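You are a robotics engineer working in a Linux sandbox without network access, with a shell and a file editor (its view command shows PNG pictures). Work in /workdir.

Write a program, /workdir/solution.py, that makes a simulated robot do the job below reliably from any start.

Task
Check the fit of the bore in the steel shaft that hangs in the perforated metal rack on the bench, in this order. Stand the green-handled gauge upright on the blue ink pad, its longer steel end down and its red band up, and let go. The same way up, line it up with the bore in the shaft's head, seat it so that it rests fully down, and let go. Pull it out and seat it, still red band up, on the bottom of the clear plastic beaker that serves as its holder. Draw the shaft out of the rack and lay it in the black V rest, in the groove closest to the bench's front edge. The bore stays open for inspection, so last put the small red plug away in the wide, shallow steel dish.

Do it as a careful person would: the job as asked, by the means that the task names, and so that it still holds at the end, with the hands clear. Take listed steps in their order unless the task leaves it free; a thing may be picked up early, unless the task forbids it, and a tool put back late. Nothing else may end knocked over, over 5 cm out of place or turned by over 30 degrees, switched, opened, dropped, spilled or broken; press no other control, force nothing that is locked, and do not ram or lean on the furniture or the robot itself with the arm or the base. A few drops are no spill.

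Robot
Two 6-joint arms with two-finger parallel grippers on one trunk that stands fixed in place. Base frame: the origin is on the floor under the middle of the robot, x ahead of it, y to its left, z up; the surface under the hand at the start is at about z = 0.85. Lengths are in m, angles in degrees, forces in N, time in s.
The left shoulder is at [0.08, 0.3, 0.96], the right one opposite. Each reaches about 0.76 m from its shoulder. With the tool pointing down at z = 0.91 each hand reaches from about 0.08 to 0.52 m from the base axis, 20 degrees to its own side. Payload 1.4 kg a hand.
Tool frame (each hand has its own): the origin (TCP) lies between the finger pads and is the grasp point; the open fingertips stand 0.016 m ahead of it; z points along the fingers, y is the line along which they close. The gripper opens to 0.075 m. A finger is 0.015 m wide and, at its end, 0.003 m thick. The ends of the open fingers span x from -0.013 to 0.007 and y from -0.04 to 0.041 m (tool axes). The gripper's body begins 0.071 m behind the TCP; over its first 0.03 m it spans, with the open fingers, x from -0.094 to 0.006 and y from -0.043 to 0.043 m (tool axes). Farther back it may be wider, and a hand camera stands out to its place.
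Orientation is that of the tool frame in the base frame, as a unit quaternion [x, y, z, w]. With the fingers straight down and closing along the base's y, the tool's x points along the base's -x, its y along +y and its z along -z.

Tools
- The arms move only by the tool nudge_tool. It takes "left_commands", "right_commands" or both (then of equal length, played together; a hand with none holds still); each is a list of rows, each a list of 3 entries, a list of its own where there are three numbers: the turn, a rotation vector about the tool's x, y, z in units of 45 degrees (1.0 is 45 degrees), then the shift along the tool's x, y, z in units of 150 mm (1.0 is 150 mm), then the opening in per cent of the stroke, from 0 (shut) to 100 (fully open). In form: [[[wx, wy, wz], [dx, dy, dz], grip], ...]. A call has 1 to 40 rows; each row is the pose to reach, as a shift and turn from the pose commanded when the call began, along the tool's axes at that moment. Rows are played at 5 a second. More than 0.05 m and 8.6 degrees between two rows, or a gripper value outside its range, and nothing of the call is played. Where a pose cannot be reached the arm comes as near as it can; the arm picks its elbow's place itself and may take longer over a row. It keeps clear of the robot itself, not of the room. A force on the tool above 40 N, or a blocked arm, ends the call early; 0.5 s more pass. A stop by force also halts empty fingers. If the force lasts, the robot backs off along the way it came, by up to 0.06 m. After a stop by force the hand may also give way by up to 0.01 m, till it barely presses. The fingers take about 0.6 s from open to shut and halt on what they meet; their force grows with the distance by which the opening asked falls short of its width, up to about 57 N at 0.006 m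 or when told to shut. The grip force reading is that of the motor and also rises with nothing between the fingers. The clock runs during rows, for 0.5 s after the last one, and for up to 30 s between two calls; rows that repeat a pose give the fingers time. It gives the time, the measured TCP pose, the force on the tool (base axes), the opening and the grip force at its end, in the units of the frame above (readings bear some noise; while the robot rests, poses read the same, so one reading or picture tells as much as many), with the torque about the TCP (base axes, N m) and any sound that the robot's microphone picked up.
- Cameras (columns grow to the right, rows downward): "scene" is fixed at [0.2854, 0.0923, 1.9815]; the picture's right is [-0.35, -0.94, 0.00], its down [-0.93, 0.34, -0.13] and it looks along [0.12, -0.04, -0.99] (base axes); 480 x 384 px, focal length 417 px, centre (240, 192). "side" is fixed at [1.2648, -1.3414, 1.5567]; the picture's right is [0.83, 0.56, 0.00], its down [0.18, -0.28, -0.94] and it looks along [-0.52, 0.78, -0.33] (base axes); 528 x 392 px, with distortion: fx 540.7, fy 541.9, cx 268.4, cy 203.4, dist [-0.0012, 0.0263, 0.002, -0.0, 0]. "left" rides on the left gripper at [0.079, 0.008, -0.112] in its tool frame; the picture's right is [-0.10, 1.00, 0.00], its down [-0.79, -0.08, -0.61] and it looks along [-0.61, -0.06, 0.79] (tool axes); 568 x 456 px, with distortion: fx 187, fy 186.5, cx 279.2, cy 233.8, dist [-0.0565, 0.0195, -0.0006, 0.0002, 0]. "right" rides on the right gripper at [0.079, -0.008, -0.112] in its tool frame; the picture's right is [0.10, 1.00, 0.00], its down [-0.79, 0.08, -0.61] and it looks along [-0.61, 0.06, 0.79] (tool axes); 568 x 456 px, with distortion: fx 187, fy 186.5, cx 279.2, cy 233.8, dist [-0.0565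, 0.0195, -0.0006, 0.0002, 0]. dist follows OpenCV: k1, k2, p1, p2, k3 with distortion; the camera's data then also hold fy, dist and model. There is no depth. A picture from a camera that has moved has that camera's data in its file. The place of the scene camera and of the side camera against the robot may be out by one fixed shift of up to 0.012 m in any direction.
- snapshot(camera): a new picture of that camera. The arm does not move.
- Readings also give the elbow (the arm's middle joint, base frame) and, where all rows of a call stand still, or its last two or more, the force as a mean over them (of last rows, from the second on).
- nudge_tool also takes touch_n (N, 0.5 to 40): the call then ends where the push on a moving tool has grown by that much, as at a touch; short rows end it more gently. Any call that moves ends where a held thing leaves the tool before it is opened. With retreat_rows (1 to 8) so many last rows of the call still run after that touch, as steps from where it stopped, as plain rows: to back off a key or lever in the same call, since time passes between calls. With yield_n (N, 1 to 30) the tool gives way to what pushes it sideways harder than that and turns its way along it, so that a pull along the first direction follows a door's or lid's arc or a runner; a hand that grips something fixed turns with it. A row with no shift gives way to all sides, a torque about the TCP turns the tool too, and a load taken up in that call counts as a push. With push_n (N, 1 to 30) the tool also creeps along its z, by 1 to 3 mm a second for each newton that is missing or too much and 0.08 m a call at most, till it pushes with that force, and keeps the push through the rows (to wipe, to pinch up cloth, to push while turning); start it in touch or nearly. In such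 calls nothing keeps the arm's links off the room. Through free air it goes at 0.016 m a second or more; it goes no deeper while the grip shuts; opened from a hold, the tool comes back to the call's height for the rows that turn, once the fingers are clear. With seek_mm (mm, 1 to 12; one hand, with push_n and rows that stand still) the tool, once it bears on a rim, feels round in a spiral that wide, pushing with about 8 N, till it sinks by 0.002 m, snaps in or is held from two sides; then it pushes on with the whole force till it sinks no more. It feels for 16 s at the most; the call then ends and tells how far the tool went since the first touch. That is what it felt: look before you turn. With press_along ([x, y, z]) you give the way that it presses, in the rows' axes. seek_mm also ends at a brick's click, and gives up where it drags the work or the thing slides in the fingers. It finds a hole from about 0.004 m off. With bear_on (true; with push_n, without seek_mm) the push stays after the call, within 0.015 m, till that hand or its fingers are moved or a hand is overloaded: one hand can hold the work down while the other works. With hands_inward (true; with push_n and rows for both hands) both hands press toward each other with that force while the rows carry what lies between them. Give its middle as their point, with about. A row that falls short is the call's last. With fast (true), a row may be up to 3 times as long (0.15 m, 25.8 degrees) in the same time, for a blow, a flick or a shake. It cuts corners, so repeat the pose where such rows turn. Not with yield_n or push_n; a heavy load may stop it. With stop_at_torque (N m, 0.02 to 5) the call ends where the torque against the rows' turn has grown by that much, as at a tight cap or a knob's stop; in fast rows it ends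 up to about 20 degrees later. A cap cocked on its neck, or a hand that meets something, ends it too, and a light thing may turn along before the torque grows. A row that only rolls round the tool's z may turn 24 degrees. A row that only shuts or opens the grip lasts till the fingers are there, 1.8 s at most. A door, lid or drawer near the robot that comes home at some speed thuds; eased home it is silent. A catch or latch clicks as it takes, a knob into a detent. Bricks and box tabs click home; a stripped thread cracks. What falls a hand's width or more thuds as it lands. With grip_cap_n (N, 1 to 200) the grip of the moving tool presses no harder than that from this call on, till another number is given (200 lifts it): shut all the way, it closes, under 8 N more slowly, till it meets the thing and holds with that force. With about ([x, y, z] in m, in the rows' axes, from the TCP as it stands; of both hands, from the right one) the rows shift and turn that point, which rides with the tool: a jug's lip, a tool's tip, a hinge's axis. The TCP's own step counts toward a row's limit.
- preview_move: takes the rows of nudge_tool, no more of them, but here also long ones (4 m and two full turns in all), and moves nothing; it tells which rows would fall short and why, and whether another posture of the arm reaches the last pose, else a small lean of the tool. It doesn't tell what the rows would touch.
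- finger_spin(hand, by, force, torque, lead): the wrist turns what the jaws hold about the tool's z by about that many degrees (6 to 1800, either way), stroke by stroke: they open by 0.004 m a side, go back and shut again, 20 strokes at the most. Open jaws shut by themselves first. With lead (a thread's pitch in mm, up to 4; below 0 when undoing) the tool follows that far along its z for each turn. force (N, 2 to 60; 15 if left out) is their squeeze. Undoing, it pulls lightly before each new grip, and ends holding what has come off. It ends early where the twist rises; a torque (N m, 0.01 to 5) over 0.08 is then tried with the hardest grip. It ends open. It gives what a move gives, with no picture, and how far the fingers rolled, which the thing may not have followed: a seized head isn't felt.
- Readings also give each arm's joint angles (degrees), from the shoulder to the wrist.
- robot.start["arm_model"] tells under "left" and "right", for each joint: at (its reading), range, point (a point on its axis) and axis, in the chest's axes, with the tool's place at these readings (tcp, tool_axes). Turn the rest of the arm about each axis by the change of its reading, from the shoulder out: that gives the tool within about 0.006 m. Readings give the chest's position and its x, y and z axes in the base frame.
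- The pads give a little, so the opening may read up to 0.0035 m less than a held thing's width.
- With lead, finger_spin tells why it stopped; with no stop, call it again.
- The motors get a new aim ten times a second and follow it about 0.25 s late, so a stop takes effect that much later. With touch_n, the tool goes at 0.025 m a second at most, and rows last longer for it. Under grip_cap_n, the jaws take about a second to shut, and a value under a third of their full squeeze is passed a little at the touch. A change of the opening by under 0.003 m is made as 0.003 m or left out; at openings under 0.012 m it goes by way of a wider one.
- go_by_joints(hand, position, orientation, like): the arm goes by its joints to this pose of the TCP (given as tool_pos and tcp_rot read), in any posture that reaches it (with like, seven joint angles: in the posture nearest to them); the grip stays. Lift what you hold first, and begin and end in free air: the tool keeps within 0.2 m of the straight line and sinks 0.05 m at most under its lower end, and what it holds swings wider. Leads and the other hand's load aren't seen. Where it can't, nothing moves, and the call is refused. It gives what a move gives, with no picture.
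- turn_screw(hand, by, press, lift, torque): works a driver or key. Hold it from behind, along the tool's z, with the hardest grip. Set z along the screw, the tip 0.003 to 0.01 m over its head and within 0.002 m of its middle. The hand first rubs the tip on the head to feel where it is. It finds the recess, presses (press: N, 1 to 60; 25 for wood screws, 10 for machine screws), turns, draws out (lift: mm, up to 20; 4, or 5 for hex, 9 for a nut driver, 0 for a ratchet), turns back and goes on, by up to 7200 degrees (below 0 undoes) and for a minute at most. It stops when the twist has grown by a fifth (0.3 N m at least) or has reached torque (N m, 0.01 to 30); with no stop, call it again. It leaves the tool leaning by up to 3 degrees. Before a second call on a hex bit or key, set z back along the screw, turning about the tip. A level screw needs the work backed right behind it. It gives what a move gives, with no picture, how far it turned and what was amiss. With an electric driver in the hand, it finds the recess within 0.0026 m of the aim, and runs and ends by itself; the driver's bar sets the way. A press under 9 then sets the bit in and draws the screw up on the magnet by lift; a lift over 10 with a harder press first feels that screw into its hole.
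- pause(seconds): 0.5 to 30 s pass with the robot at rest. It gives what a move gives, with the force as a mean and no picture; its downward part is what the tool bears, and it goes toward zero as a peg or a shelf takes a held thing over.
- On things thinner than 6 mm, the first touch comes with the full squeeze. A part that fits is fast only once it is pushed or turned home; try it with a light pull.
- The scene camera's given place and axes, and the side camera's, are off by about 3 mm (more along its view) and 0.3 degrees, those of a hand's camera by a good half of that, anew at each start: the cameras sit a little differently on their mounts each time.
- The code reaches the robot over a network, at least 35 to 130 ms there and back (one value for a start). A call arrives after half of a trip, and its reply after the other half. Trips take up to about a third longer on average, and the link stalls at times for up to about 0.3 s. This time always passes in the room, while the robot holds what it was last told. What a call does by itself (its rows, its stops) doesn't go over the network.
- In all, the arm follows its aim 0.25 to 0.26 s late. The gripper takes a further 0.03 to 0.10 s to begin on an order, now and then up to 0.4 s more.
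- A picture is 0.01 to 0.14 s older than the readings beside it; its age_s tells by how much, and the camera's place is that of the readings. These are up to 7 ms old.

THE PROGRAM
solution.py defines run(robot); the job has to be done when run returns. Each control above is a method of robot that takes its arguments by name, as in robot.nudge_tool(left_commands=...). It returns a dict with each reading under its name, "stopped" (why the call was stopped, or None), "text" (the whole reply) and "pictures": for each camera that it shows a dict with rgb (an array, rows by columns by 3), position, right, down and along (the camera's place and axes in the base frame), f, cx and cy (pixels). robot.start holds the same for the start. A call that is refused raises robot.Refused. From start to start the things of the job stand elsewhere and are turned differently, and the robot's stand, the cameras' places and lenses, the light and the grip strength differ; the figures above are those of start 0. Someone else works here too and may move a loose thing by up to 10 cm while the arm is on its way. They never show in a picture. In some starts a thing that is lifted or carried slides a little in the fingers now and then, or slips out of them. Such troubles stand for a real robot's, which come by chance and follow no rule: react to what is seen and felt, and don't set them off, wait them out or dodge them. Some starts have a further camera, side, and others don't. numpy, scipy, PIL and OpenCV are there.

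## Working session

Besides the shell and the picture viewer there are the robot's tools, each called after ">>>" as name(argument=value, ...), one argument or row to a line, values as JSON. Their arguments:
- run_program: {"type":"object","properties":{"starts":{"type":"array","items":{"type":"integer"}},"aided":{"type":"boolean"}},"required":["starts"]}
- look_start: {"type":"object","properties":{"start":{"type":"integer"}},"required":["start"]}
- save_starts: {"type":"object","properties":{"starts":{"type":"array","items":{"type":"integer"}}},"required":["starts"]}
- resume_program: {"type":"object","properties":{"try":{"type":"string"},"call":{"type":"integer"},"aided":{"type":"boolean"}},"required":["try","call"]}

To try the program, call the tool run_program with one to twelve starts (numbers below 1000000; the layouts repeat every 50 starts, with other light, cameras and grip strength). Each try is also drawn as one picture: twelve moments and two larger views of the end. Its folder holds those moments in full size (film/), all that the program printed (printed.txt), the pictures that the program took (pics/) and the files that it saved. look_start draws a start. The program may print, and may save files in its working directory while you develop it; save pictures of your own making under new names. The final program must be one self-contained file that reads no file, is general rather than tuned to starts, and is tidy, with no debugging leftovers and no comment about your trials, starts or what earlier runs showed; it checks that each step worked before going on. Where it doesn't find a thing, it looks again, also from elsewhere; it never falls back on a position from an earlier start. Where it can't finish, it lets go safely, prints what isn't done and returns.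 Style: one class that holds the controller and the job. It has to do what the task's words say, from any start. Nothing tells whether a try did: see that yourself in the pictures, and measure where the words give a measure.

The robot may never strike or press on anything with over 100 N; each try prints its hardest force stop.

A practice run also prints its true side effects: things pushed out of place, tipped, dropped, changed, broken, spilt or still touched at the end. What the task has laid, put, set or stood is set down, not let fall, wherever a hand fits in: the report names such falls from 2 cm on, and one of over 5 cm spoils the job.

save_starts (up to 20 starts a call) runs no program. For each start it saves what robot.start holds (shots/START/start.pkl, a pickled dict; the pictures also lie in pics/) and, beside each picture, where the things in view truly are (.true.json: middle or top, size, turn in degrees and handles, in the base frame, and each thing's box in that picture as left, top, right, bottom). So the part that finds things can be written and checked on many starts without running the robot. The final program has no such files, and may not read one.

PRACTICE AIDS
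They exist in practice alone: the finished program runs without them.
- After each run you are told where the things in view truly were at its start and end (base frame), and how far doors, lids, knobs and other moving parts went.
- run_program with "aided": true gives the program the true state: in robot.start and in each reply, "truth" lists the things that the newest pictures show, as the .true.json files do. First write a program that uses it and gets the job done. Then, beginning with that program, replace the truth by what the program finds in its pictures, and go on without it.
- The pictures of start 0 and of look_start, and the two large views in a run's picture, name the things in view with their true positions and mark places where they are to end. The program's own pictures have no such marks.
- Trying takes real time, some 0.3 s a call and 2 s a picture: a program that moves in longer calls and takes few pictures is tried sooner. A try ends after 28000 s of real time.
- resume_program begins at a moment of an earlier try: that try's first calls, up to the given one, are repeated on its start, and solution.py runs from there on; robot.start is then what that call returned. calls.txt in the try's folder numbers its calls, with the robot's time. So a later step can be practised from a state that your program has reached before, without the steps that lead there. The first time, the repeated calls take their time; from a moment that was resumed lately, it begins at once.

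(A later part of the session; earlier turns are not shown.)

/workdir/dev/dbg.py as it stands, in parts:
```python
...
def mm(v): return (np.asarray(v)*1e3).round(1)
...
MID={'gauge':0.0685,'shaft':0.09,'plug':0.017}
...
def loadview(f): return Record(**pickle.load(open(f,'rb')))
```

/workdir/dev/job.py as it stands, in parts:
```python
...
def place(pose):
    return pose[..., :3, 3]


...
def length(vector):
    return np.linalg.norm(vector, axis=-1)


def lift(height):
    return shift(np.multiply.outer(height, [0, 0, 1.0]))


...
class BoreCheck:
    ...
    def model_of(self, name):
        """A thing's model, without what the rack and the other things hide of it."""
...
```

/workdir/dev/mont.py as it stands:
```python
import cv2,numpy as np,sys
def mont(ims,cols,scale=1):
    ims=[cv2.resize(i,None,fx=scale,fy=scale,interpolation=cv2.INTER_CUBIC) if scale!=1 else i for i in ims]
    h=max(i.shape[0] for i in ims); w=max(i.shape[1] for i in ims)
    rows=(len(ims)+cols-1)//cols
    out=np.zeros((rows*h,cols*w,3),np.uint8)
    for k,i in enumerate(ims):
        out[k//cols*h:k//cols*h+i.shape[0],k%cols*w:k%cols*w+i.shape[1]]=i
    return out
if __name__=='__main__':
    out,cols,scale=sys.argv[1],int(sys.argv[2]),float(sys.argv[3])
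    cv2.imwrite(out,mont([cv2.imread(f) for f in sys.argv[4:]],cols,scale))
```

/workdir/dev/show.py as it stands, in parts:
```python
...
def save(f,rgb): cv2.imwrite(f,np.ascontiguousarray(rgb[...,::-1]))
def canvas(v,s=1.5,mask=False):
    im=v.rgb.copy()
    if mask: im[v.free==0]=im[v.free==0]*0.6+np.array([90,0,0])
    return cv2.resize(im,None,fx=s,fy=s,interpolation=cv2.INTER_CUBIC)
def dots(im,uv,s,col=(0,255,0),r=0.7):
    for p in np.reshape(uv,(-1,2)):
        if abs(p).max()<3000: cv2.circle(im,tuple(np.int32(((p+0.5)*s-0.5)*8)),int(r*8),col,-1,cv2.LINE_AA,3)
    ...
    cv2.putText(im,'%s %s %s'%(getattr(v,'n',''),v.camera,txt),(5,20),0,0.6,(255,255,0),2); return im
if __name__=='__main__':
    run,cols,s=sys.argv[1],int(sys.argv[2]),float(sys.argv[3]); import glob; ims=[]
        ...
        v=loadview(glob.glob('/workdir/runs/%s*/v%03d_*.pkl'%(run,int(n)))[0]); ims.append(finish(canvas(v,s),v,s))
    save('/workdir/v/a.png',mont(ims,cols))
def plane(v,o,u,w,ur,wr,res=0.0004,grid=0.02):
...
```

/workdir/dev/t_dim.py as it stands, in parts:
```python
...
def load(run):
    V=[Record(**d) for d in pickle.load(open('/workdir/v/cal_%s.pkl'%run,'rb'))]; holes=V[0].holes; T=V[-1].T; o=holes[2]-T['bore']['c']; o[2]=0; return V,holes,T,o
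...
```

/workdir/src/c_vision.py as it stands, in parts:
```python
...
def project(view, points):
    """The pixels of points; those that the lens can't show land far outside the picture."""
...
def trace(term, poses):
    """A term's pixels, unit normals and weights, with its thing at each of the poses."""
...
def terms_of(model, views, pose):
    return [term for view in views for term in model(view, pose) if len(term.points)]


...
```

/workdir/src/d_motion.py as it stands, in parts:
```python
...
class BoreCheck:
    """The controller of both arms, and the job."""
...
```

```bash
cd /workdir; sed -n '/locate/,$p' runs/012_start3/log.txt | cut -c1-210; head -1 runs/012_start3/log.txt
```

```text
 locate gauge True [520.7 -65.7 862.5] err [ 0.2  0.5 -0.5] tilt 90.0 true 90
 locate shaft True [654.4 -13.7 858. ] err [-0.6  0.  -0. ] tilt 0.0 true 0
 locate plug True [437.2  16.5 850. ] err [ 0.2  0.2 -0. ] tilt 0.0 true 0
 locate pad True [ 381.5 -417.3  850. ] err [-0.5 -1.6  0. ] tilt 0.0 true None
 locate beaker True [ 356.1 -229.   850. ] err [-0.9  1.7  0. ] tilt 0.0 true 0
 locate dish True [405. 208. 850.] err [1.  0.7 0. ] tilt 0.0 true 0
 locate rest True [ 614.5 -345.6  850. ] err [-0.5  0.1  0. ] tilt 0.0 true None
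PLAN gauge pad r:bench g 76 l 160 p 70 q5   9 q6  32 | r:pad g 76 l 160 p 20 q5 -70 q6  71 1.7s
  > take gauge
  > park left
  > grasp gauge
  > travel right
   #33 t91.5 r n22 at [425.8 -65.2 919.1] miss [-0.5 -0.3 -1.6] dq [-0.01  0.13  0.13 -0.03 -0.06 -0.05] F [-3.3, -3.2, -0.8] gap 52.0   16.1s
  > settle right
   #34 look 9 right
 track gauge [9] True q 0.54 moved [ 0.1  2.4 -0.8] [0.58 0.  ] err [ 0.3  2.2 -1.3] tilt 90.0 true 90
   #35 t94.2 r n9 at [445.1 -64.  868.6] miss [-0.1 -0.5  0.4] dq [ 0.   -0.14  0.14 -0.02  0.16  0.16] F [0.8, 1.4, 1.0] gap 52.0   1.7s
  > settle right
   #36 t95.6 r n3 at [445.1 -64.5 868.5] miss [-0.1 -1.   0.3] dq [-0.05 -0.18  0.24 -0.1   0.12 -0.12] F [-0.6, 0.0, 2.1] gap 20.4   1.4s
  > bear {'right': 2.0}
   #37 t97.1 r n5 at [445.3 -64.  868.8] miss [ 0.1 -0.5  0.6] dq [-0.05 -0.16  0.14 -0.07  0.04  0.  ] F [1.8, 1.8, 1.5] gap 20.4   1.6s
   #38 t99.1 r n7 at [442.8 -65.2 902.4] miss [-2.5 -1.7 -5.7] dq [-0.05  0.81 -0.13  0.68 -0.06  0.01] F [-2.3, -1.7, -5.5] gap 20.4   1.9s
   #39 look 10 right
 track gauge [10] True q 0.49 moved [-2.1 -0.3  1.1] [-0.08  1.57] err [-1.2  0.2  2.5] tilt 87.2 true 89
PLAN gauge pad r:pad g 74 l 160 p 22 q5 -69 q6  73 0.5s
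  > put gauge
  > travel right
   #40 t106.9 r n31 at [ 378.1 -419.5  992.3] miss [-0.9  0.6 -5.5] dq [ 0.03  0.34  0.14 -0.27  1.13 -0.12] F [1.0, -2.5, -3.6] gap 20.4   8.0s
  > settle right
   #41 t107.8 r n2 at [ 378.2 -419.3  994.6] miss [-0.8  0.8 -3.2] dq [ 0.03 -0.12  0.34 -0.31  0.86  0.73] F [0.7, -1.9, -4.2] gap 20.4   1.2s
   #42 look 11 right
   #43 look 12 scene
 track gauge [11, 12] True q 0.47 moved [-1.5 -0.8 -1.4] [-0.14 -1.48] err [-3.5 -1.5  1.9] tilt 2.5 true 2
 track pad [11, 12] True q 0.63 moved [-0.3  0.1 -0. ] [0. 0.] err [-0.8 -1.5  0. ] tilt 0.0 true None
   #44 t110.0 r n5 at [ 377.6 -420.8  966.3] miss [-1.1 -0.3 -2.7] dq [-0.15  0.06  0.01 -0.    0.86  0.09] F [-0.1, 0.8, -0.8] gap 20.4   2.2s
  > settle right
   #45 look 13 right
   #46 look 14 scene
 track gauge [13, 14] True q 0.49 moved [ 0.3  1.6 -0.2] [-0.61  0.47] err [-3.6 -1.2  1.6] tilt 0.9 true 1
 track pad [13, 14] True q 0.62 moved [-0.1 -0.  -0. ] [0. 0.] err [-0.9 -1.5  0. ] tilt 0.0 true None
   #47 t112.5 r n7 at [ 377.7 -421.2  940.5] miss [-0.5 -0.1  1.3] dq [-0.07 -0.2  -0.06  0.39  0.08 -0.14] F [-0.4, -0.4, -0.1] gap 20.4   2.1s
  > bear {'right': -2.0}
   #48 t114.1 r n5 at [ 377.3 -421.8  939.6] miss [-0.9 -0.8  0.4] dq [-0.23  0.13 -0.01  0.52 -0.19 -0.09] F [0.2, 0.1, 2.9] gap 20.4   1.9s
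   #49 look 15 right
  > bear {'right': 0.0}
   #50 t115.7 r n5 at [ 377.4 -421.8  939.9] miss [-0.8 -0.8  0.7] dq [-0.24  0.11  0.24  0.16 -0.6   0.08] F [0.0, 5.0, 1.0] gap 20.4   1.6s
   #51 t117.2 r n3 at [ 378.  -421.6  939.6] miss [-0.2 -0.6  0.4] dq [-0.13  0.08  0.27 -0.26 -0.6   0.18] F [-0.8, 0.3, 0.9] gap 58.4   1.7s
  > back_off right
   #52 t119.8 r n10 at [ 343.5 -458.5  960.1] miss [ 1.1 -0.4  1.5] dq [ 0.07  0.18 -0.17  0.38 -0.6  -0.16] F [-0.2, 4.3, 0.3] gap 58.4   2.2s
   #53 look 16 right
   #54 look 17 scene
 track gauge [16, 17] True q 0.44 moved [4.1 2.  0.5] [-1.43 -1.29] err [-1.  -0.5  1. ] tilt 1.9 true 0
PLAN gauge bore r:pad g 67 l  20 p 21 q5  40 q6  24 | r:bore g 67 l  20 p 20 q5   1 q6   3 1.0s
  > take gauge
  > park left
  > grasp gauge
  > travel right
   #55 t135.1 r n33 at [ 350.8 -375.4  952.7] miss [0.  1.1 1.6] dq [ 0.28 -0.28 -0.22  0.53  0.18  0.31] F [1.9, 0.2, 0.9] gap 58.4   13.3s
  > settle right
   #56 look 18 right
 track gauge [18] True q 0.50 moved [ 1.9  0.1 -1.6] [0. 0.] err [ 0.8 -0.3 -0.6] tilt 1.9 true 0
   #57 t138.2 r n11 at [ 383.6 -415.9  927.5] miss [-1.7  0.3 -2.7] dq [0.07 0.17 0.03 0.59 0.16 0.21] F [-4.0, 1.0, -1.0] gap 58.4   2.4s
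  > settle right
   #58 t139.6 r n3 at [ 384.2 -416.7  928.6] miss [-1.  -0.5 -1.6] dq [-0.03  0.2  -0.01  0.26  0.2   0.16] F [-2.0, 1.0, 0.8] gap 18.0   1.5s
  > bear {'right': 2.0}
   #59 t141.1 r n5 at [ 384.9 -417.1  929. ] miss [-0.3 -0.9 -1.1] dq [-0.09  0.3  -0.02 -0.1   0.15 -0.06] F [0.0, 0.0, -2.9] gap 18.0   1.7s
   #60 t143.1 r n7 at [ 382.4 -416.   955.4] miss [-2.9  0.3 -4.8] dq [-0.14  0.03  0.42  0.5  -0.38 -0.14] F [0.0, -0.5, -6.2] gap 18.0   1.9s
   #61 look 19 right
 track gauge [19] True q 0.47 moved [ 0.8 -1.3  0.1] [0.14 0.5 ] err [ 0.8 -1.2 -0.7] tilt 1.3 true 2
PLAN gauge bore r:bore g 66 l  20 p 21 q5   1 q6   3 0.6s
  > put gauge
  > travel right
   #62 t151.4 r n32 at [ 649.7  -15.1 1109.6] miss [-2.5 -0.6 -6.9] dq [ 0.02 -0.65  1.88 -0.1  -0.    0.31] F [-6.4, -3.0, -6.8] gap 18.0   8.1s
  > watch left
  > travel left
   #63 t156.9 l n24 at [ 614.3   55.6 1111.1] miss [-0.1 -0.   0.1] dq [-0.04 -0.09  0.01  0.22 -0.27 -0.32] F [-2.6, 0.6, -0.8] gap 75.2   5.9s
  > settle right
   #64 t157.8 r n2 at [ 652.7  -13.8 1105.9] miss [  0.5   0.7 -10.6] dq [ 0.02  0.69  0.18  0.43 -0.1  -0.17] F [4.2, 1.4, -1.2] gap 18.0   0.9s
   #65 t158.8 r n2 at [ 652.9  -14.5 1117.7] miss [ 0.7 -0.   1.1] dq [-0.05  0.3  -0.68  0.22 -0.1  -0.04] F [6.7, 2.3, 0.6] gap 18.0   1.0s
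   #66 look 20 right
   #67 look 21 scene
   #68 look 22 left
   sight True change [ 0.47 -0.06 -0.18] [-0.6  5.7 -3.2] resid [ 0.4  -0.04 -0.17] [-0.   4.3 -1.6] err [-0.26  0.37  0.27  0.34 -2.34  1.05] [3.3 0.1 1.2] [0.   0.04 0.08] [-2.   1.6 -0.5]
 track gauge [20, 21, 22] True q 0.43 moved [-5.4 -0.1  0.7] [ 0.12 -0.13] err [-2.2  0.   2.4] tilt 0.1 true 1
 track shaft [20, 21, 22] True q 0.38 moved [-0.2 -0.9  0. ] [-0.  0.] err [-0.8 -0.9  0. ] tilt 0.0 true 0
   #69 t161.6 r n2 at [ 655.2  -16.2 1119. ] miss [-2.1 -0.8  3.3] dq [-0.07 -0.55  0.24  0.29 -0.35 -0.07] F [1.7, 2.2, -0.8] gap 18.0   2.5s
  > settle right
   #70 t162.5 r n2 at [ 658.6  -14.9 1113.9] miss [ 1.3  0.5 -1.8] dq [ 0.05  1.37 -2.41  1.4   0.24 -0.02] F [-6.6, -3.0, -5.8] gap 18.0   0.9s
   #71 t163.5 r n2 at [ 658.3  -15.3 1109.8] miss [ 1.   0.1 -5.9] dq [-0.03  0.11  0.83 -0.45 -0.   -0.04] F [10.9, 6.3, 2.3] gap 18.0   1.3s
   #72 t164.4 r n2 at [ 656.6  -16.3 1116.3] miss [-0.7 -0.9  0.6] dq [-0.07 -0.09 -0.13  0.37 -0.11 -0.06] F [-1.0, 0.1, -4.8] gap 18.0   1.2s
   #73 t165.4 r n2 at [ 657.6  -15.4 1118.3] miss [ 0.3 -0.   2.6] dq [-0.03  0.27 -0.89  0.34 -0.05  0.02] F [5.9, 3.7, -0.3] gap 18.0   1.0s
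   #74 look 23 right
   #75 look 24 scene
   #76 look 25 left
   sight True change [ 0.4   0.01 -0.16] [-0.3  4.4 -1.6] resid [ 0.35  0.01 -0.14] [-0.   2.9 -0.9] err [-0.2   0.3   0.54  0.15 -2.25  1.04] [2.9 0.7 1.9] [0.05 0.04 0.08] [-2.3  2.3  0. ]
 track gauge [23, 24, 25] True q 0.40 moved [ 3.3  2.  -0.1] [-0.62  1.78] err [-0.4 -0.6  1.9] tilt 2.2 true 1
 track shaft [23, 24, 25] True q 0.35 moved [ 0.3 -1.9 -0. ] [0. 0.] err [-0.5 -2.8 -0. ] tilt 0.0 true 0
Traceback (most recent call last):
  File "solution.py", line 6, in run
    try: J.work()
         ~~~~~~^^
  File "/workdir/dev/job.py", line 1321, in work
    self.bring(name, kind)
    ~~~~~~~~~~^^^^^^^^^^^^
  File "/workdir/dev/job.py", line 1314, in bring
    self.put(name, stances[-1])
    ~~~~~~~~^^^^^^^^^^^^^^^^^^^
  File "/workdir/dev/dbg.py", line 55, in f
    print('  >',m,*[x for x in a if isinstance(x,(str,dict))]); return getattr(BoreCheck,m)(s,*a,**k)
                                                                       ~~~~~~~~~~~~~~~~~~~~^^^^^^^^^^
  File "/workdir/dev/job.py", line 1295, in put
    self.glide(hand, path[-1] @ self.spun(stance))
    ~~~~~~~~~~^^^^^^^^^^^^^^^^^^^^^^^^^^^^^^^^^^^^
  File "/workdir/dev/job.py", line 822, in glide
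    raise Setback(f"the {hand} arm can't reach")
job.Setback: the right arm can't reach

{'OPENBLAS_NUM_THREADS': '1', 'OMP_NUM_THREADS': '1'}
```

```bash
cd /workdir; sed -n '/locate/,$p' runs/012_start21/log.txt | cut -c1-210
```

```text
 locate gauge True [468.  -28.2 862.5] err [ 0.   0.5 -0.5] tilt 90.0 true 90
 locate shaft True [602.5  24.1 858. ] err [-0.   0.3 -0. ] tilt 0.0 true 0
 locate plug True [414.  22. 850.] err [-0.5  0.2  0. ] tilt 0.0 true 0
 locate pad True [ 399.  -208.1  850. ] err [0.5 1.1 0. ] tilt 0.0 true None
 locate beaker True [ 515.8 -173.7  850. ] err [2.3 0.5 0. ] tilt 0.0 true 0
 locate dish True [440.2 169.5 850. ] err [-1.3 -0.3  0. ] tilt 0.0 true 0
 locate rest True [ 561.3 -308.2  850. ] err [-1.2 -0.   0. ] tilt 0.0 true None
PLAN gauge pad r:bench g 91 l 160 p 70 q5  12 q6  40 | r:pad g 91 l 160 p 20 q5 -71 q6  79 2.1s
  > take gauge
  > park left
  > grasp gauge
  > travel right
   #33 t91.7 r n23 at [358.8 -27.7 921.4] miss [ 0.1 -0.2  0.7] dq [-0.06 -0.19  0.13 -0.09 -0.04  0.14] F [2.0, 1.1, 2.6] gap 52.0   15.9s
  > settle right
   #34 look 9 right
 track gauge [9] True q 0.52 moved [-1.4  1.8 -0.4] [ 0.46 -0.  ] err [-1.3  1.8 -0.9] tilt 90.0 true 90
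   #35 t94.4 r n9 at [375.7 -26.4 869.8] miss [-0.4  0.1  1.2] dq [ 0.13 -0.13 -0.09  0.28  0.3   0.43] F [-0.3, 0.5, 1.4] gap 52.0   1.9s
  > settle right
   #36 t95.7 r n3 at [375.3 -27.  867. ] miss [-0.8 -0.5 -1.6] dq [ 0.04 -0.07  0.48 -0.37  0.05  0.02] F [-3.1, -1.8, 1.2] gap 20.6   1.3s
  > bear {'right': 2.0}
   #37 t97.3 r n5 at [375.5 -26.9 867.4] miss [-0.6 -0.4 -1.2] dq [ 0.04 -0.05  0.35 -0.27  0.05  0.01] F [-2.9, -1.6, -1.2] gap 20.6   1.4s
   #38 t99.4 r n8 at [372.9 -28.7 901.7] miss [-3.2 -2.2 -6.9] dq [-0.    0.67  0.41  0.27 -0.21  0.04] F [-0.7, 0.6, -6.3] gap 20.6   2.3s
   #39 look 10 right
 track gauge [10] True q 0.46 moved [-1.4  1.   0.4] [-0.03  1.4 ] err [-2.1  0.5  2.4] tilt 87.5 true 89
PLAN gauge pad r:pad g 90 l 160 p 21 q5 -70 q6  82 0.8s
  > put gauge
  > travel right
   #40 t106.8 r n27 at [ 396.3 -210.1 1009.4] miss [-1.1  0.2 -4.8] dq [ 0.07  0.05  0.21 -0.26  1.23 -0.51] F [-1.2, 1.0, -2.0] gap 20.4   6.7s
  > settle right
   #41 t107.8 r n2 at [ 396.5 -210.5 1010.4] miss [-0.9 -0.3 -3.7] dq [-0.05 -0.14  0.52 -0.4   0.79  0.66] F [0.8, 0.1, -3.7] gap 20.4   1.1s
   #42 look 11 right
   #43 look 12 scene
 track gauge [11, 12] True q 0.45 moved [0.8 4.3 0.2] [-0.02  1.65] err [-0.3 -0.1  3. ] tilt 1.1 true 3
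 track pad [11, 12] True q 0.72 moved [ 0.3 -1.4 -0. ] [-0.  0.] err [ 0.8 -0.3  0. ] tilt 0.0 true None
   #44 t110.1 r n6 at [ 397.3 -213.7  983.9] miss [-0.2 -0.3 -0. ] dq [-0.1  -0.11  0.46 -0.57 -0.4   0.48] F [0.1, 0.8, -1.4] gap 20.4   2.2s
  > settle right
   #45 look 13 right
   #46 look 14 scene
 track gauge [13, 14] True q 0.42 moved [ 0.  -0.  -0.4] [-0.1  -0.13] err [-0.2 -0.4  2.1] tilt 0.4 true 3
 track pad [13, 14] True q 0.69 moved [ 0.  -0.1  0. ] [-0. -0.] err [ 0.8 -0.5  0. ] tilt 0.0 true None
   #47 t112.7 r n7 at [ 397.4 -213.9  957.1] miss [ 0.1 -0.2  2.8] dq [-0.05 -0.34 -0.1   0.38 -0.23  0.25] F [-0.4, 0.3, 0.4] gap 20.4   2.8s
  > bear {'right': -2.0}
   #48 t114.2 r n5 at [ 397.6 -213.9  955.7] miss [ 0.2 -0.3  1.4] dq [-0.09 -0.06  0.18 -0.24 -0.58  0.36] F [1.2, -1.6, 4.8] gap 20.4   1.6s
   #49 look 15 right
  > bear {'right': 0.0}
   #50 t115.8 r n5 at [ 397.  -214.1  956.3] miss [-0.3 -0.5  1.9] dq [-0.16  0.26 -0.06  0.46 -0.96 -0.56] F [-1.9, 1.6, 1.3] gap 20.4   1.9s
   #51 t117.2 r n3 at [ 397.3 -213.9  955.6] miss [-0.1 -0.3  1.3] dq [-0.11  0.07  0.19 -0.21 -0.78 -0.09] F [0.1, 0.5, 0.4] gap 58.3   1.7s
  > back_off right
   #52 t119.9 r n11 at [ 388.6 -262.3  977.7] miss [1.  1.1 1.9] dq [ 0.19  0.32 -0.23  0.5  -0.86 -0.38] F [-3.2, 2.7, -0.2] gap 58.3   2.4s
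   #53 look 16 right
   #54 look 17 scene
 track gauge [16, 17] True q 0.45 moved [-0.7 -0.2 -1.6] [-0.22 -0.77] err [-1.1  0.4 -1.2] tilt 0.8 true 0
PLAN gauge bore r:pad g 66 l  20 p 20 q5  47 q6  23 | r:bore g 66 l  20 p 20 q5   0 q6  -2 1.4s
  > take gauge
  > park left
  > grasp gauge
  > travel right
   #55 t134.3 r n34 at [ 351.6 -195.4  947.7] miss [-0.4  0.1  0.7] dq [-0.12 -0.3  -0.28  0.87 -0.39  0.38] F [3.0, 3.5, -0.1] gap 58.3   13.1s
  > settle right
   #56 look 18 right
 track gauge [18] True q 0.54 moved [ 0.5  0.6 -0.5] [-0.  0.] err [-0.6  1.  -1.6] tilt 0.8 true 0
   #57 t137.6 r n12 at [ 399.6 -211.4  925.2] miss [-1.9 -0.3 -2.5] dq [ 0.05 -0.04  0.16  0.6  -0.22  0.04] F [-2.7, -1.0, 0.4] gap 58.3   3.0s
  > settle right
   #58 t139.2 r n3 at [ 400.4 -211.5  925.4] miss [-1.1 -0.4 -2.3] dq [ 0.02  0.17  0.08  0.29 -0.15 -0.4 ] F [-1.7, -0.7, 0.7] gap 17.8   1.7s
  > bear {'right': 2.0}
   #59 t140.7 r n5 at [ 401.1 -211.4  926.2] miss [-0.4 -0.3 -1.5] dq [ 0.01  0.23 -0.04  0.17 -0.04 -0.41] F [-1.2, 0.0, -2.0] gap 17.8   1.7s
   #60 t142.7 r n7 at [ 399.3 -212.6  953.2] miss [-2.2 -1.5 -4.5] dq [-0.05  0.09  0.57  0.04 -0.23 -0.48] F [0.4, 0.6, -7.0] gap 17.8   2.3s
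   #61 look 19 right
 track gauge [19] True q 0.52 moved [-0.6  0.7  0.1] [-2.86  1.16] err [-5.3  0.1 -0.7] tilt 2.9 true 1
PLAN gauge bore r:bore g 63 l  20 p 23 q5   0 q6  -2 0.6s
  > put gauge
  > travel right
   #62 t149.7 r n25 at [ 605.6   27.9 1109.1] miss [-1.8  0.5 -5. ] dq [ 0.11 -0.34  1.22 -0.17  0.01  0.17] F [-0.8, -0.4, -4.0] gap 17.8   7.1s
  > watch left
  > travel left
   #63 t154.7 l n22 at [ 551.7   86.  1110.3] miss [ 0.6  0.6 -0.7] dq [ 0.07  0.1  -0.09  0.15 -0.06 -0.11] F [-0.1, -0.5, 2.5] gap 75.0   5.8s
  > settle right
   #64 t155.7 r n2 at [ 606.7   27.2 1109.9] miss [-0.7 -0.2 -4.2] dq [ 0.03  0.58 -0.82  1.17  0.06 -0.03] F [-3.0, -1.2, -2.9] gap 17.8   1.3s
   #65 t156.6 r n2 at [ 607.9   27.5 1112.3] miss [ 0.4  0.1 -1.8] dq [-0.06  0.8  -1.42  1.1  -0.17 -0.05] F [7.9, 5.8, 2.2] gap 17.8   0.9s
   #66 look 20 right
   #67 look 21 scene
   #68 look 22 left
   sight True change [ 0.31 -0.17 -0.18] [-2.   4.3 -1.3] resid [ 0.26 -0.13 -0.11] [-0.4  2.4 -0.6] err [ 0.68  0.08  0.48 -3.62  1.74 -0.1 ] [-11.   -7.5   1.9] [0.01 0.04 0.1 ] [-3.6  1.9  3.4]
 track gauge [20, 21, 22] True q 0.32 moved [ 1.1 -0.4 -0.8] [ 4.18 -1.05] err [ 2.5 -2.8  1.7] tilt 4.8 true 4
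 track shaft [20, 21, 22] True q 0.35 moved [ 1.9 -2.2 -0. ] [-0. -0.] err [ 1.8 -1.9 -0. ] tilt 0.0 true 0
   #69 t161.0 r n9 at [ 604.4   22.1 1103.9] miss [  0.1  -0.6 -11.4] dq [-0.06  0.78 -0.21  1.25 -0.08 -0.14] F [8.6, 6.0, 1.4] gap 17.8   4.3s
  > settle right
   #70 t161.9 r n2 at [ 604.5   22.4 1105. ] miss [  0.2  -0.3 -10.3] dq [-0.01  0.62  0.08  0.79  0.04 -0.12] F [1.6, 1.2, -4.2] gap 17.8   1.0s
   #71 t162.9 r n2 at [ 604.6   22.3 1110.5] miss [ 0.2 -0.4 -4.7] dq [-0.1   0.01  0.7  -0.28 -0.28 -0.05] F [4.9, 3.5, -1.1] gap 17.8   1.0s
   #72 t163.8 r n2 at [ 603.9   22.1 1115.8] miss [-0.5 -0.6  0.6] dq [ 0.02 -0.2   0.18  0.02  0.15  0.08] F [2.7, 1.5, -2.0] gap 17.8   1.1s
   #73 look 23 right
   #74 look 24 scene
   #75 look 25 left
   sight True change [ 0.29 -0.14 -0.15] [-0.2  2.7 -1. ] resid [ 0.25 -0.11 -0.12] [ 0.1  1.8 -0.7] err [ 0.69  0.08  0.69 -3.8   1.79 -0.09] [-11.8  -6.9   2.8] [0.04 0.04 0.1 ] [-3.5  2.   4. ]
 track gauge [23, 24, 25] True q 0.36 moved [0.8 0.  0.6] [-0.05  0.24] err [ 2.8 -2.3  1.8] tilt 0.2 true 1
 track shaft [23, 24, 25] True q 0.36 moved [-0.3 -0.3 -0. ] [0. 0.] err [ 1.6 -2.1 -0. ] tilt 0.0 true 0
   #76 t169.1 r n13 at [ 606.7   24.7 1101.1] miss [ 2.6  2.1 38.7] dq [ 0.07 -1.79 -0.84 -3.25  0.13  0.05] F [4.0, 3.1, 2.1] gap 17.8   5.8s
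  > bear {'right': -2.0}
   #77 t170.7 r n5 at [ 606.7   23.9 1099.2] miss [ 2.6  1.3 36.8] dq [-0.02 -1.78 -0.71 -3.09  0.04  0.12] F [4.2, 3.1, 5.6] gap 17.8   1.8s
   #78 look 26 right
  > bear {'right': 0.0}
   #79 t172.2 r n5 at [ 606.7   23.8 1100.2] miss [ 2.6  1.2 37.8] dq [ 0.01 -1.88 -0.61 -3.28  0.2   0.26] F [2.7, 1.2, 3.4] gap 17.8   2.0s
   #80 t173.6 r n3 at [ 604.6   22.8 1094.6] miss [ 0.6  0.3 32.2] dq [ 0.05 -1.8  -0.76 -1.76  0.25  0.17] F [1.1, 1.5, 2.2] gap 57.9   1.3s
  > back_off right
   #81 t175.6 r n7 at [ 558.5   -4.6 1080.9] miss [-0.4 -0.6  0.1] dq [ 0.03 -0.18  0.28 -0.16  0.27  0.17] F [4.6, 2.5, 1.8] gap 57.9   3.0s
   #82 look 27 right
   #83 look 28 scene
   #84 look 29 left
 track gauge [27, 28, 29] False q 0.12 moved [0. 0. 0.] [0. 0.] err [38.6 29.9 -5.5] tilt 0.0 true 63
PLAN gauge beaker r:bore g127 l  10 p 10 q5   0 q6  -2 | r:beaker g127 l  10 p 10 q5  22 q6   2 1.3s
  > take gauge
  > park left
  > travel left
   #85 t182.5 l n22 at [ 279.7  559.2 1149.2] miss [-0.3 -0.8 -0.9] dq [ 0.08 -0.49  0.8  -0.53  0.11 -0.58] F [-2.4, -2.2, -6.7] gap 75.0   6.2s
  > grasp gauge
  > travel right
   #86 t183.5 r n2 at [ 560.2   -4.5 1137.7] miss [ 0.1 -0.8  2.3] dq [ 0.02 -0.17 -0.01 -0.14  0.38  0.18] F [1.1, 0.4, -0.4] gap 65.0   1.2s
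  > settle right
   #87 look 30 right
 track gauge [30] False q 0.15 moved [0. 0. 0.] [0. 0.] err [124.6 146.9 203.5] tilt 0.0 true 90
Traceback (most recent call last):
  File "solution.py", line 6, in run
    try: J.work()
         ~~~~~~^^
  File "/workdir/dev/job.py", line 1321, in work
    self.bring(name, kind)
    ~~~~~~~~~~^^^^^^^^^^^^
  File "/workdir/dev/job.py", line 1309, in bring
    self.take(name, self.plan(name, self.target(kind))[0])
    ~~~~~~~~~^^^^^^^^^^^^^^^^^^^^^^^^^^^^^^^^^^^^^^^^^^^^^
  File "/workdir/dev/dbg.py", line 55, in f
    print('  >',m,*[x for x in a if isinstance(x,(str,dict))]); return getattr(BoreCheck,m)(s,*a,**k)
                                                                       ~~~~~~~~~~~~~~~~~~~~^^^^^^^^^^
  File "/workdir/dev/job.py", line 1250, in take
    self.grasp(name, stance)
    ~~~~~~~~~~^^^^^^^^^^^^^^
  File "/workdir/dev/dbg.py", line 55, in f
    print('  >',m,*[x for x in a if isinstance(x,(str,dict))]); return getattr(BoreCheck,m)(s,*a,**k)
                                                                       ~~~~~~~~~~~~~~~~~~~~^^^^^^^^^^
  File "/workdir/dev/job.py", line 1232, in grasp
    raise Setback(f"the {name} isn't where it was")
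job.Setback: the gauge isn't where it was
```

```bash
cd /workdir/dev; cat > tshow.py <<'E'
from show import *
import glob
def tview(run,specs,s=2.2,half=105):
    ims=[]
    for sp in specs:
        f=glob.glob('/workdir/runs/%s/t%03d_%s*.pkl'%(run,int(sp.split(':')[0]),(sp+':').split(':')[1]))[0]
        name,ns,p0,p1,things=pickle.load(open(f,'rb'))
        for n in ns:
            v=loadview(glob.glob('/workdir/runs/%s/v%03d_*.pkl'%(run,n))[0])
            class R: start=v.read
            J=BoreCheck(R); J.holes=v.holes; J.things=things; model=J.model_of(name); k=s*(2.5 if v.camera=='scene' else 1)
            im=canvas(v,k)
            for t in terms_of(model,[v],p1): dots(im,trace(t,p1[None])[0],k,(0,255,0) if t.directions is not None else (255,255,0),0.7)
            c=project(v,place(p1@lift(MID.get(name,0.02)))[None])[0]; c=np.clip(c,half*s/k,np.array(v.rgb.shape[1::-1])-half*s/k)
            im=cv2.getRectSubPix(im,(int(2*half*s),)*2,tuple(float(a) for a in c*k)); im=im if v.camera=='scene' else np.ascontiguousarray(im[::-1,::-1])
            cv2.putText(im,'%d %s %s'%(n,v.camera,name),(5,20),0,0.6,(255,255,0),2); ims.append(im)
    return ims
if __name__=='__main__':
    ims=[]
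    for a in sys.argv[2:]:
        run,sp=a.split('/'); ims+=tview(run,sp.split(','))
    save('/workdir/v/a.png',mont(ims,int(sys.argv[1])))
E
python tshow.py 4 012_start21/10:g,14:g,19:g,22:g,25:g 012_start3/22:g,25:g
```

```text
(no output)
```

View /workdir/v/a.png

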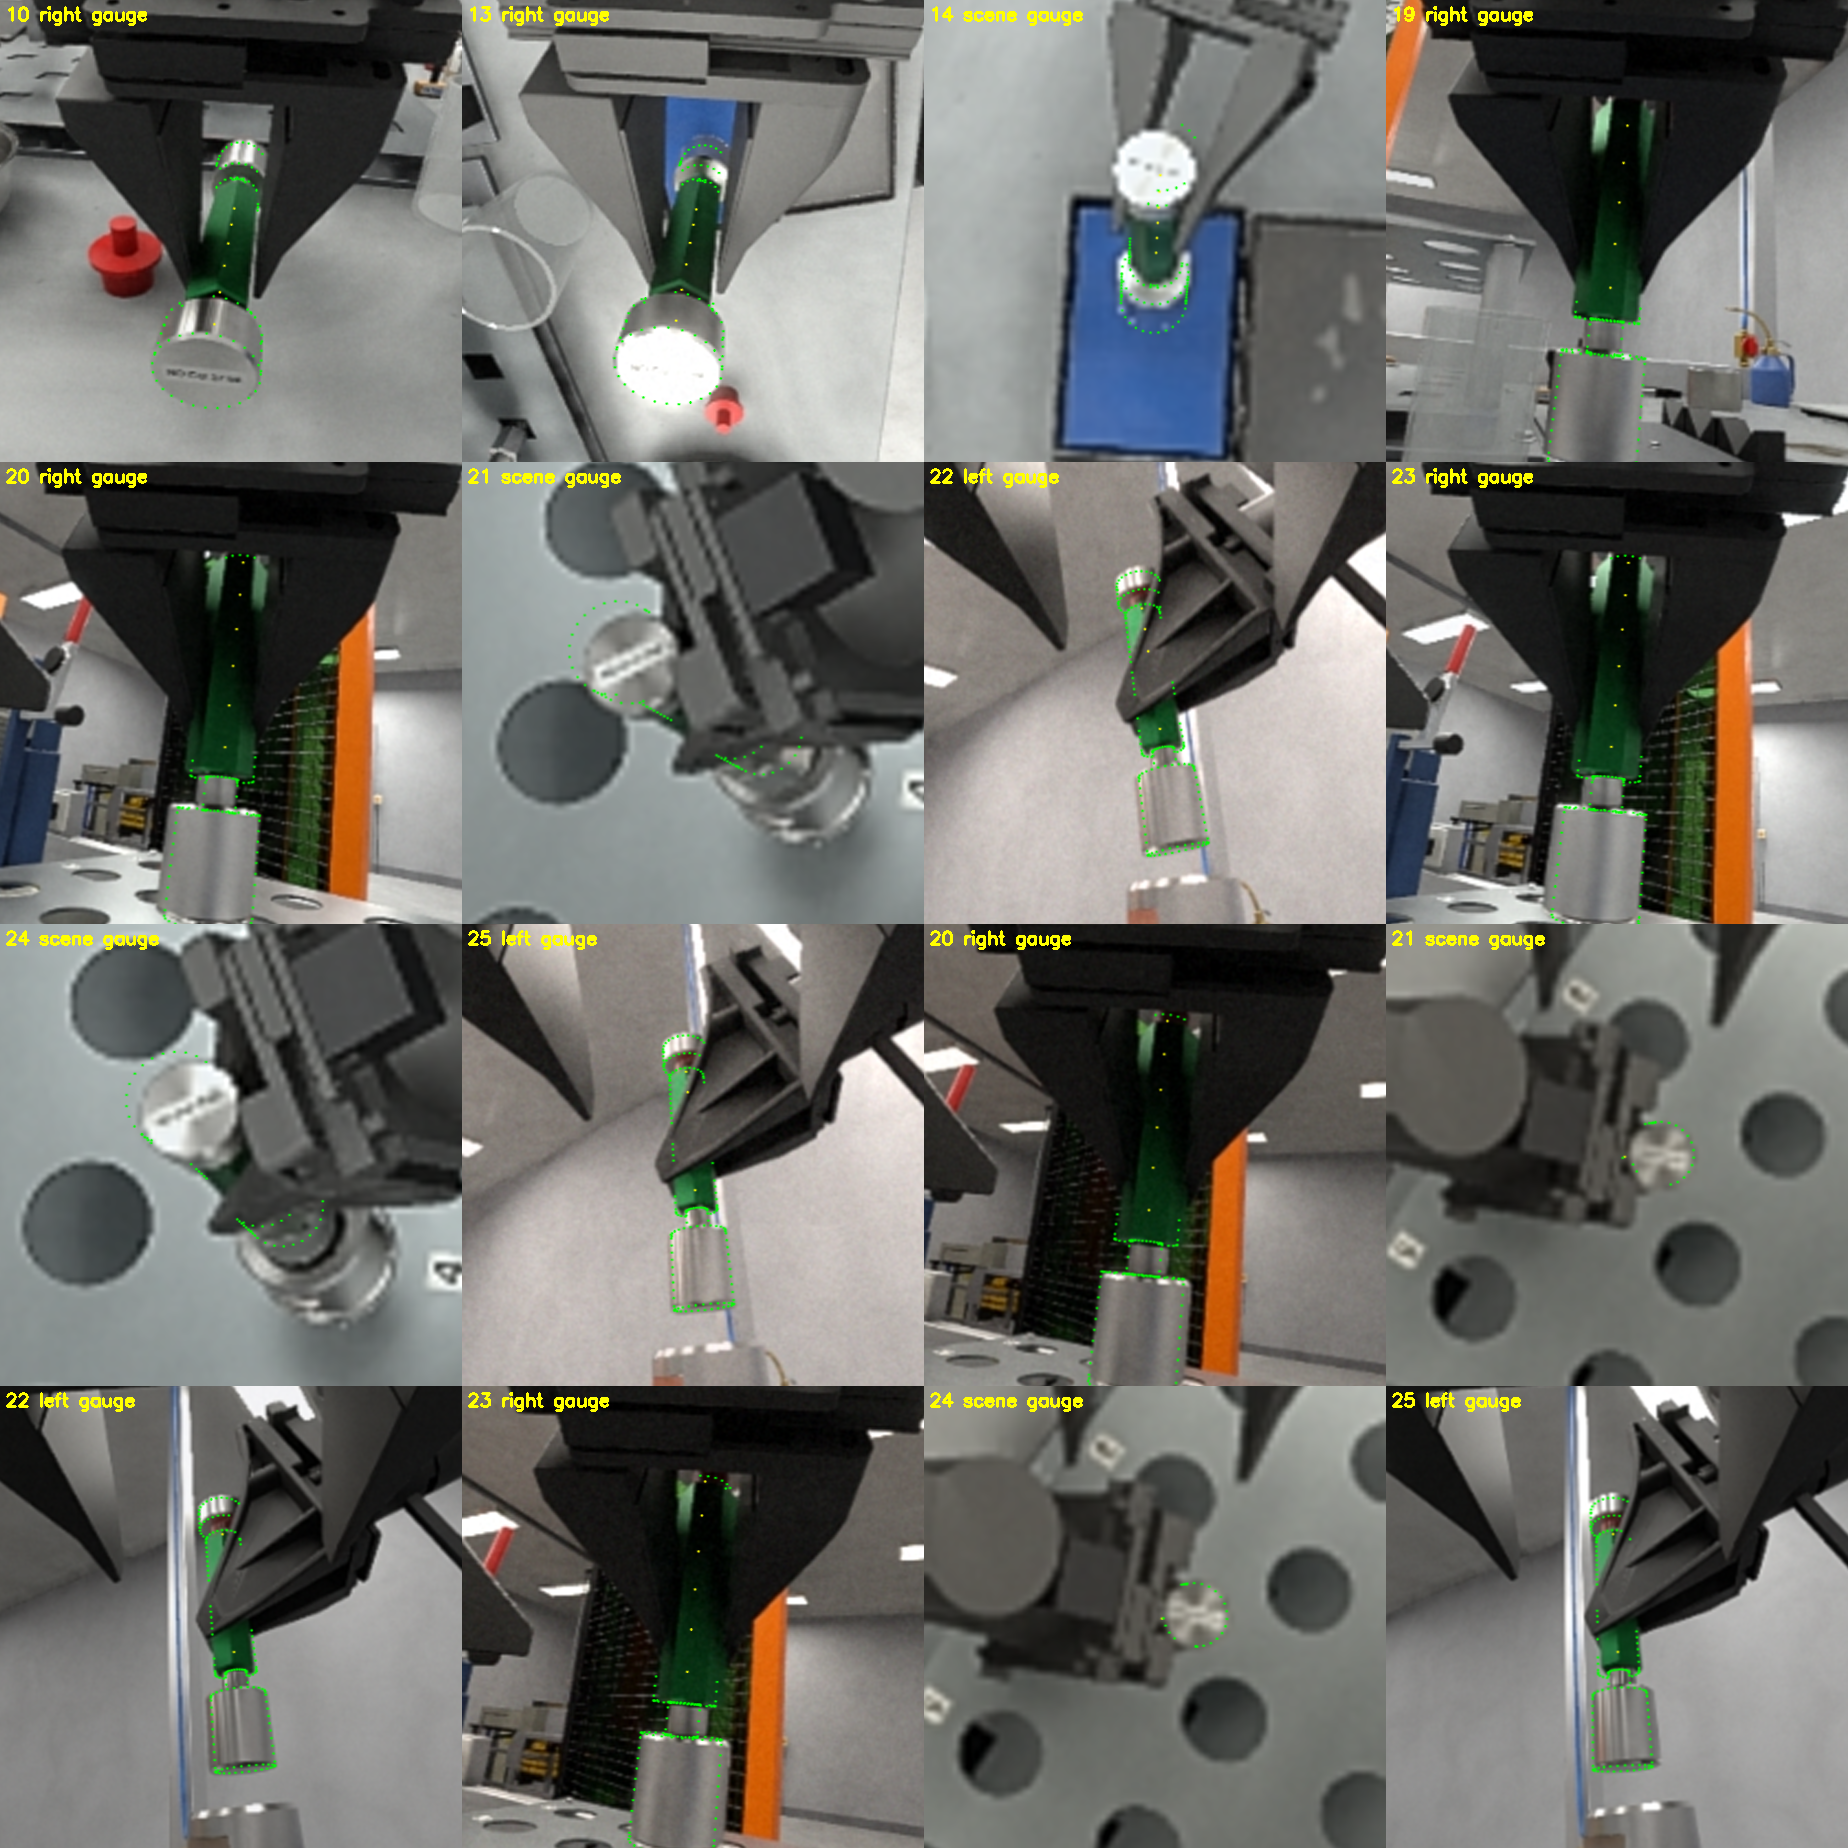

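```bash
cd /workdir/dev; cat > t_g.py <<'E'
from show import *
import glob
ims=[]
for run,n,tn in [('012_start21',18,18),('012_start21',16,17),('012_start3',18,18),('012_start3',16,17),('012_start21',25,25),('012_start3',25,25)]:
    v=loadview(glob.glob('/workdir/runs/%s/v%03d_*.pkl'%(run,n))[0]); T=v.T; o=v.holes[2]-T['bore']['c']; o[2]=0
    c=T['green plug gauge']['c']+o-[0,0,0.0685]; d=place(v.pose)-c; d[2]=0; print(run,n,mm(length(d)),mm(place(v.pose)[2]-c[2]),T['green plug gauge']); d/=length(d)
    ims.append(plane(v,c,[-d[1],d[0],0],[0,0,1],(-0.021,0.021),(-0.012,0.15),0.000135,0.005))
save('/workdir/v/a.png',mont(ims,6))
E
python t_g.py
```

```text
012_start21 18 182.1 49.7 {'name': 'green plug gauge', 'centre': [0.397, -0.203, 0.932], 'size': [0.028, 0.027, 0.137], 'yaw': 169.0, 'tilt': 0, 'foot_top_z': [0.864, 1.001], 'c': array([ 0.397, -0.203,  0.932])}
012_start21 16 126.9 227.9 {'name': 'green plug gauge', 'centre': [0.397, -0.203, 0.932], 'size': [0.028, 0.027, 0.137], 'yaw': 169.0, 'tilt': 0, 'foot_top_z': [0.864, 1.001], 'c': array([ 0.397, -0.203,  0.932])}
012_start3 18 187.0 56.2 {'name': 'green plug gauge', 'centre': [0.38, -0.421, 0.932], 'size': [0.028, 0.027, 0.137], 'yaw': 137.0, 'tilt': 0, 'foot_top_z': [0.864, 1.001], 'c': array([ 0.38 , -0.421,  0.932])}
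012_start3 16 139.2 207.2 {'name': 'green plug gauge', 'centre': [0.38, -0.421, 0.932], 'size': [0.028, 0.027, 0.137], 'yaw': 137.0, 'tilt': 0, 'foot_top_z': [0.864, 1.001], 'c': array([ 0.38 , -0.421,  0.932])}
012_start21 25 195.4 -15.4 {'name': 'green plug gauge', 'centre': [0.599, 0.032, 1.119], 'size': [0.028, 0.027, 0.137], 'yaw': -147.0, 'tilt': 1, 'foot_top_z': [1.05, 1.188], 'c': array([0.599, 0.032, 1.119])}
012_start3 25 199.3 -16.1 {'name': 'green plug gauge', 'centre': [0.651, -0.017, 1.12], 'size': [0.028, 0.027, 0.137], 'yaw': -158.0, 'tilt': 1, 'foot_top_z': [1.051, 1.189], 'c': array([ 0.651, -0.017,  1.12 ])}
```

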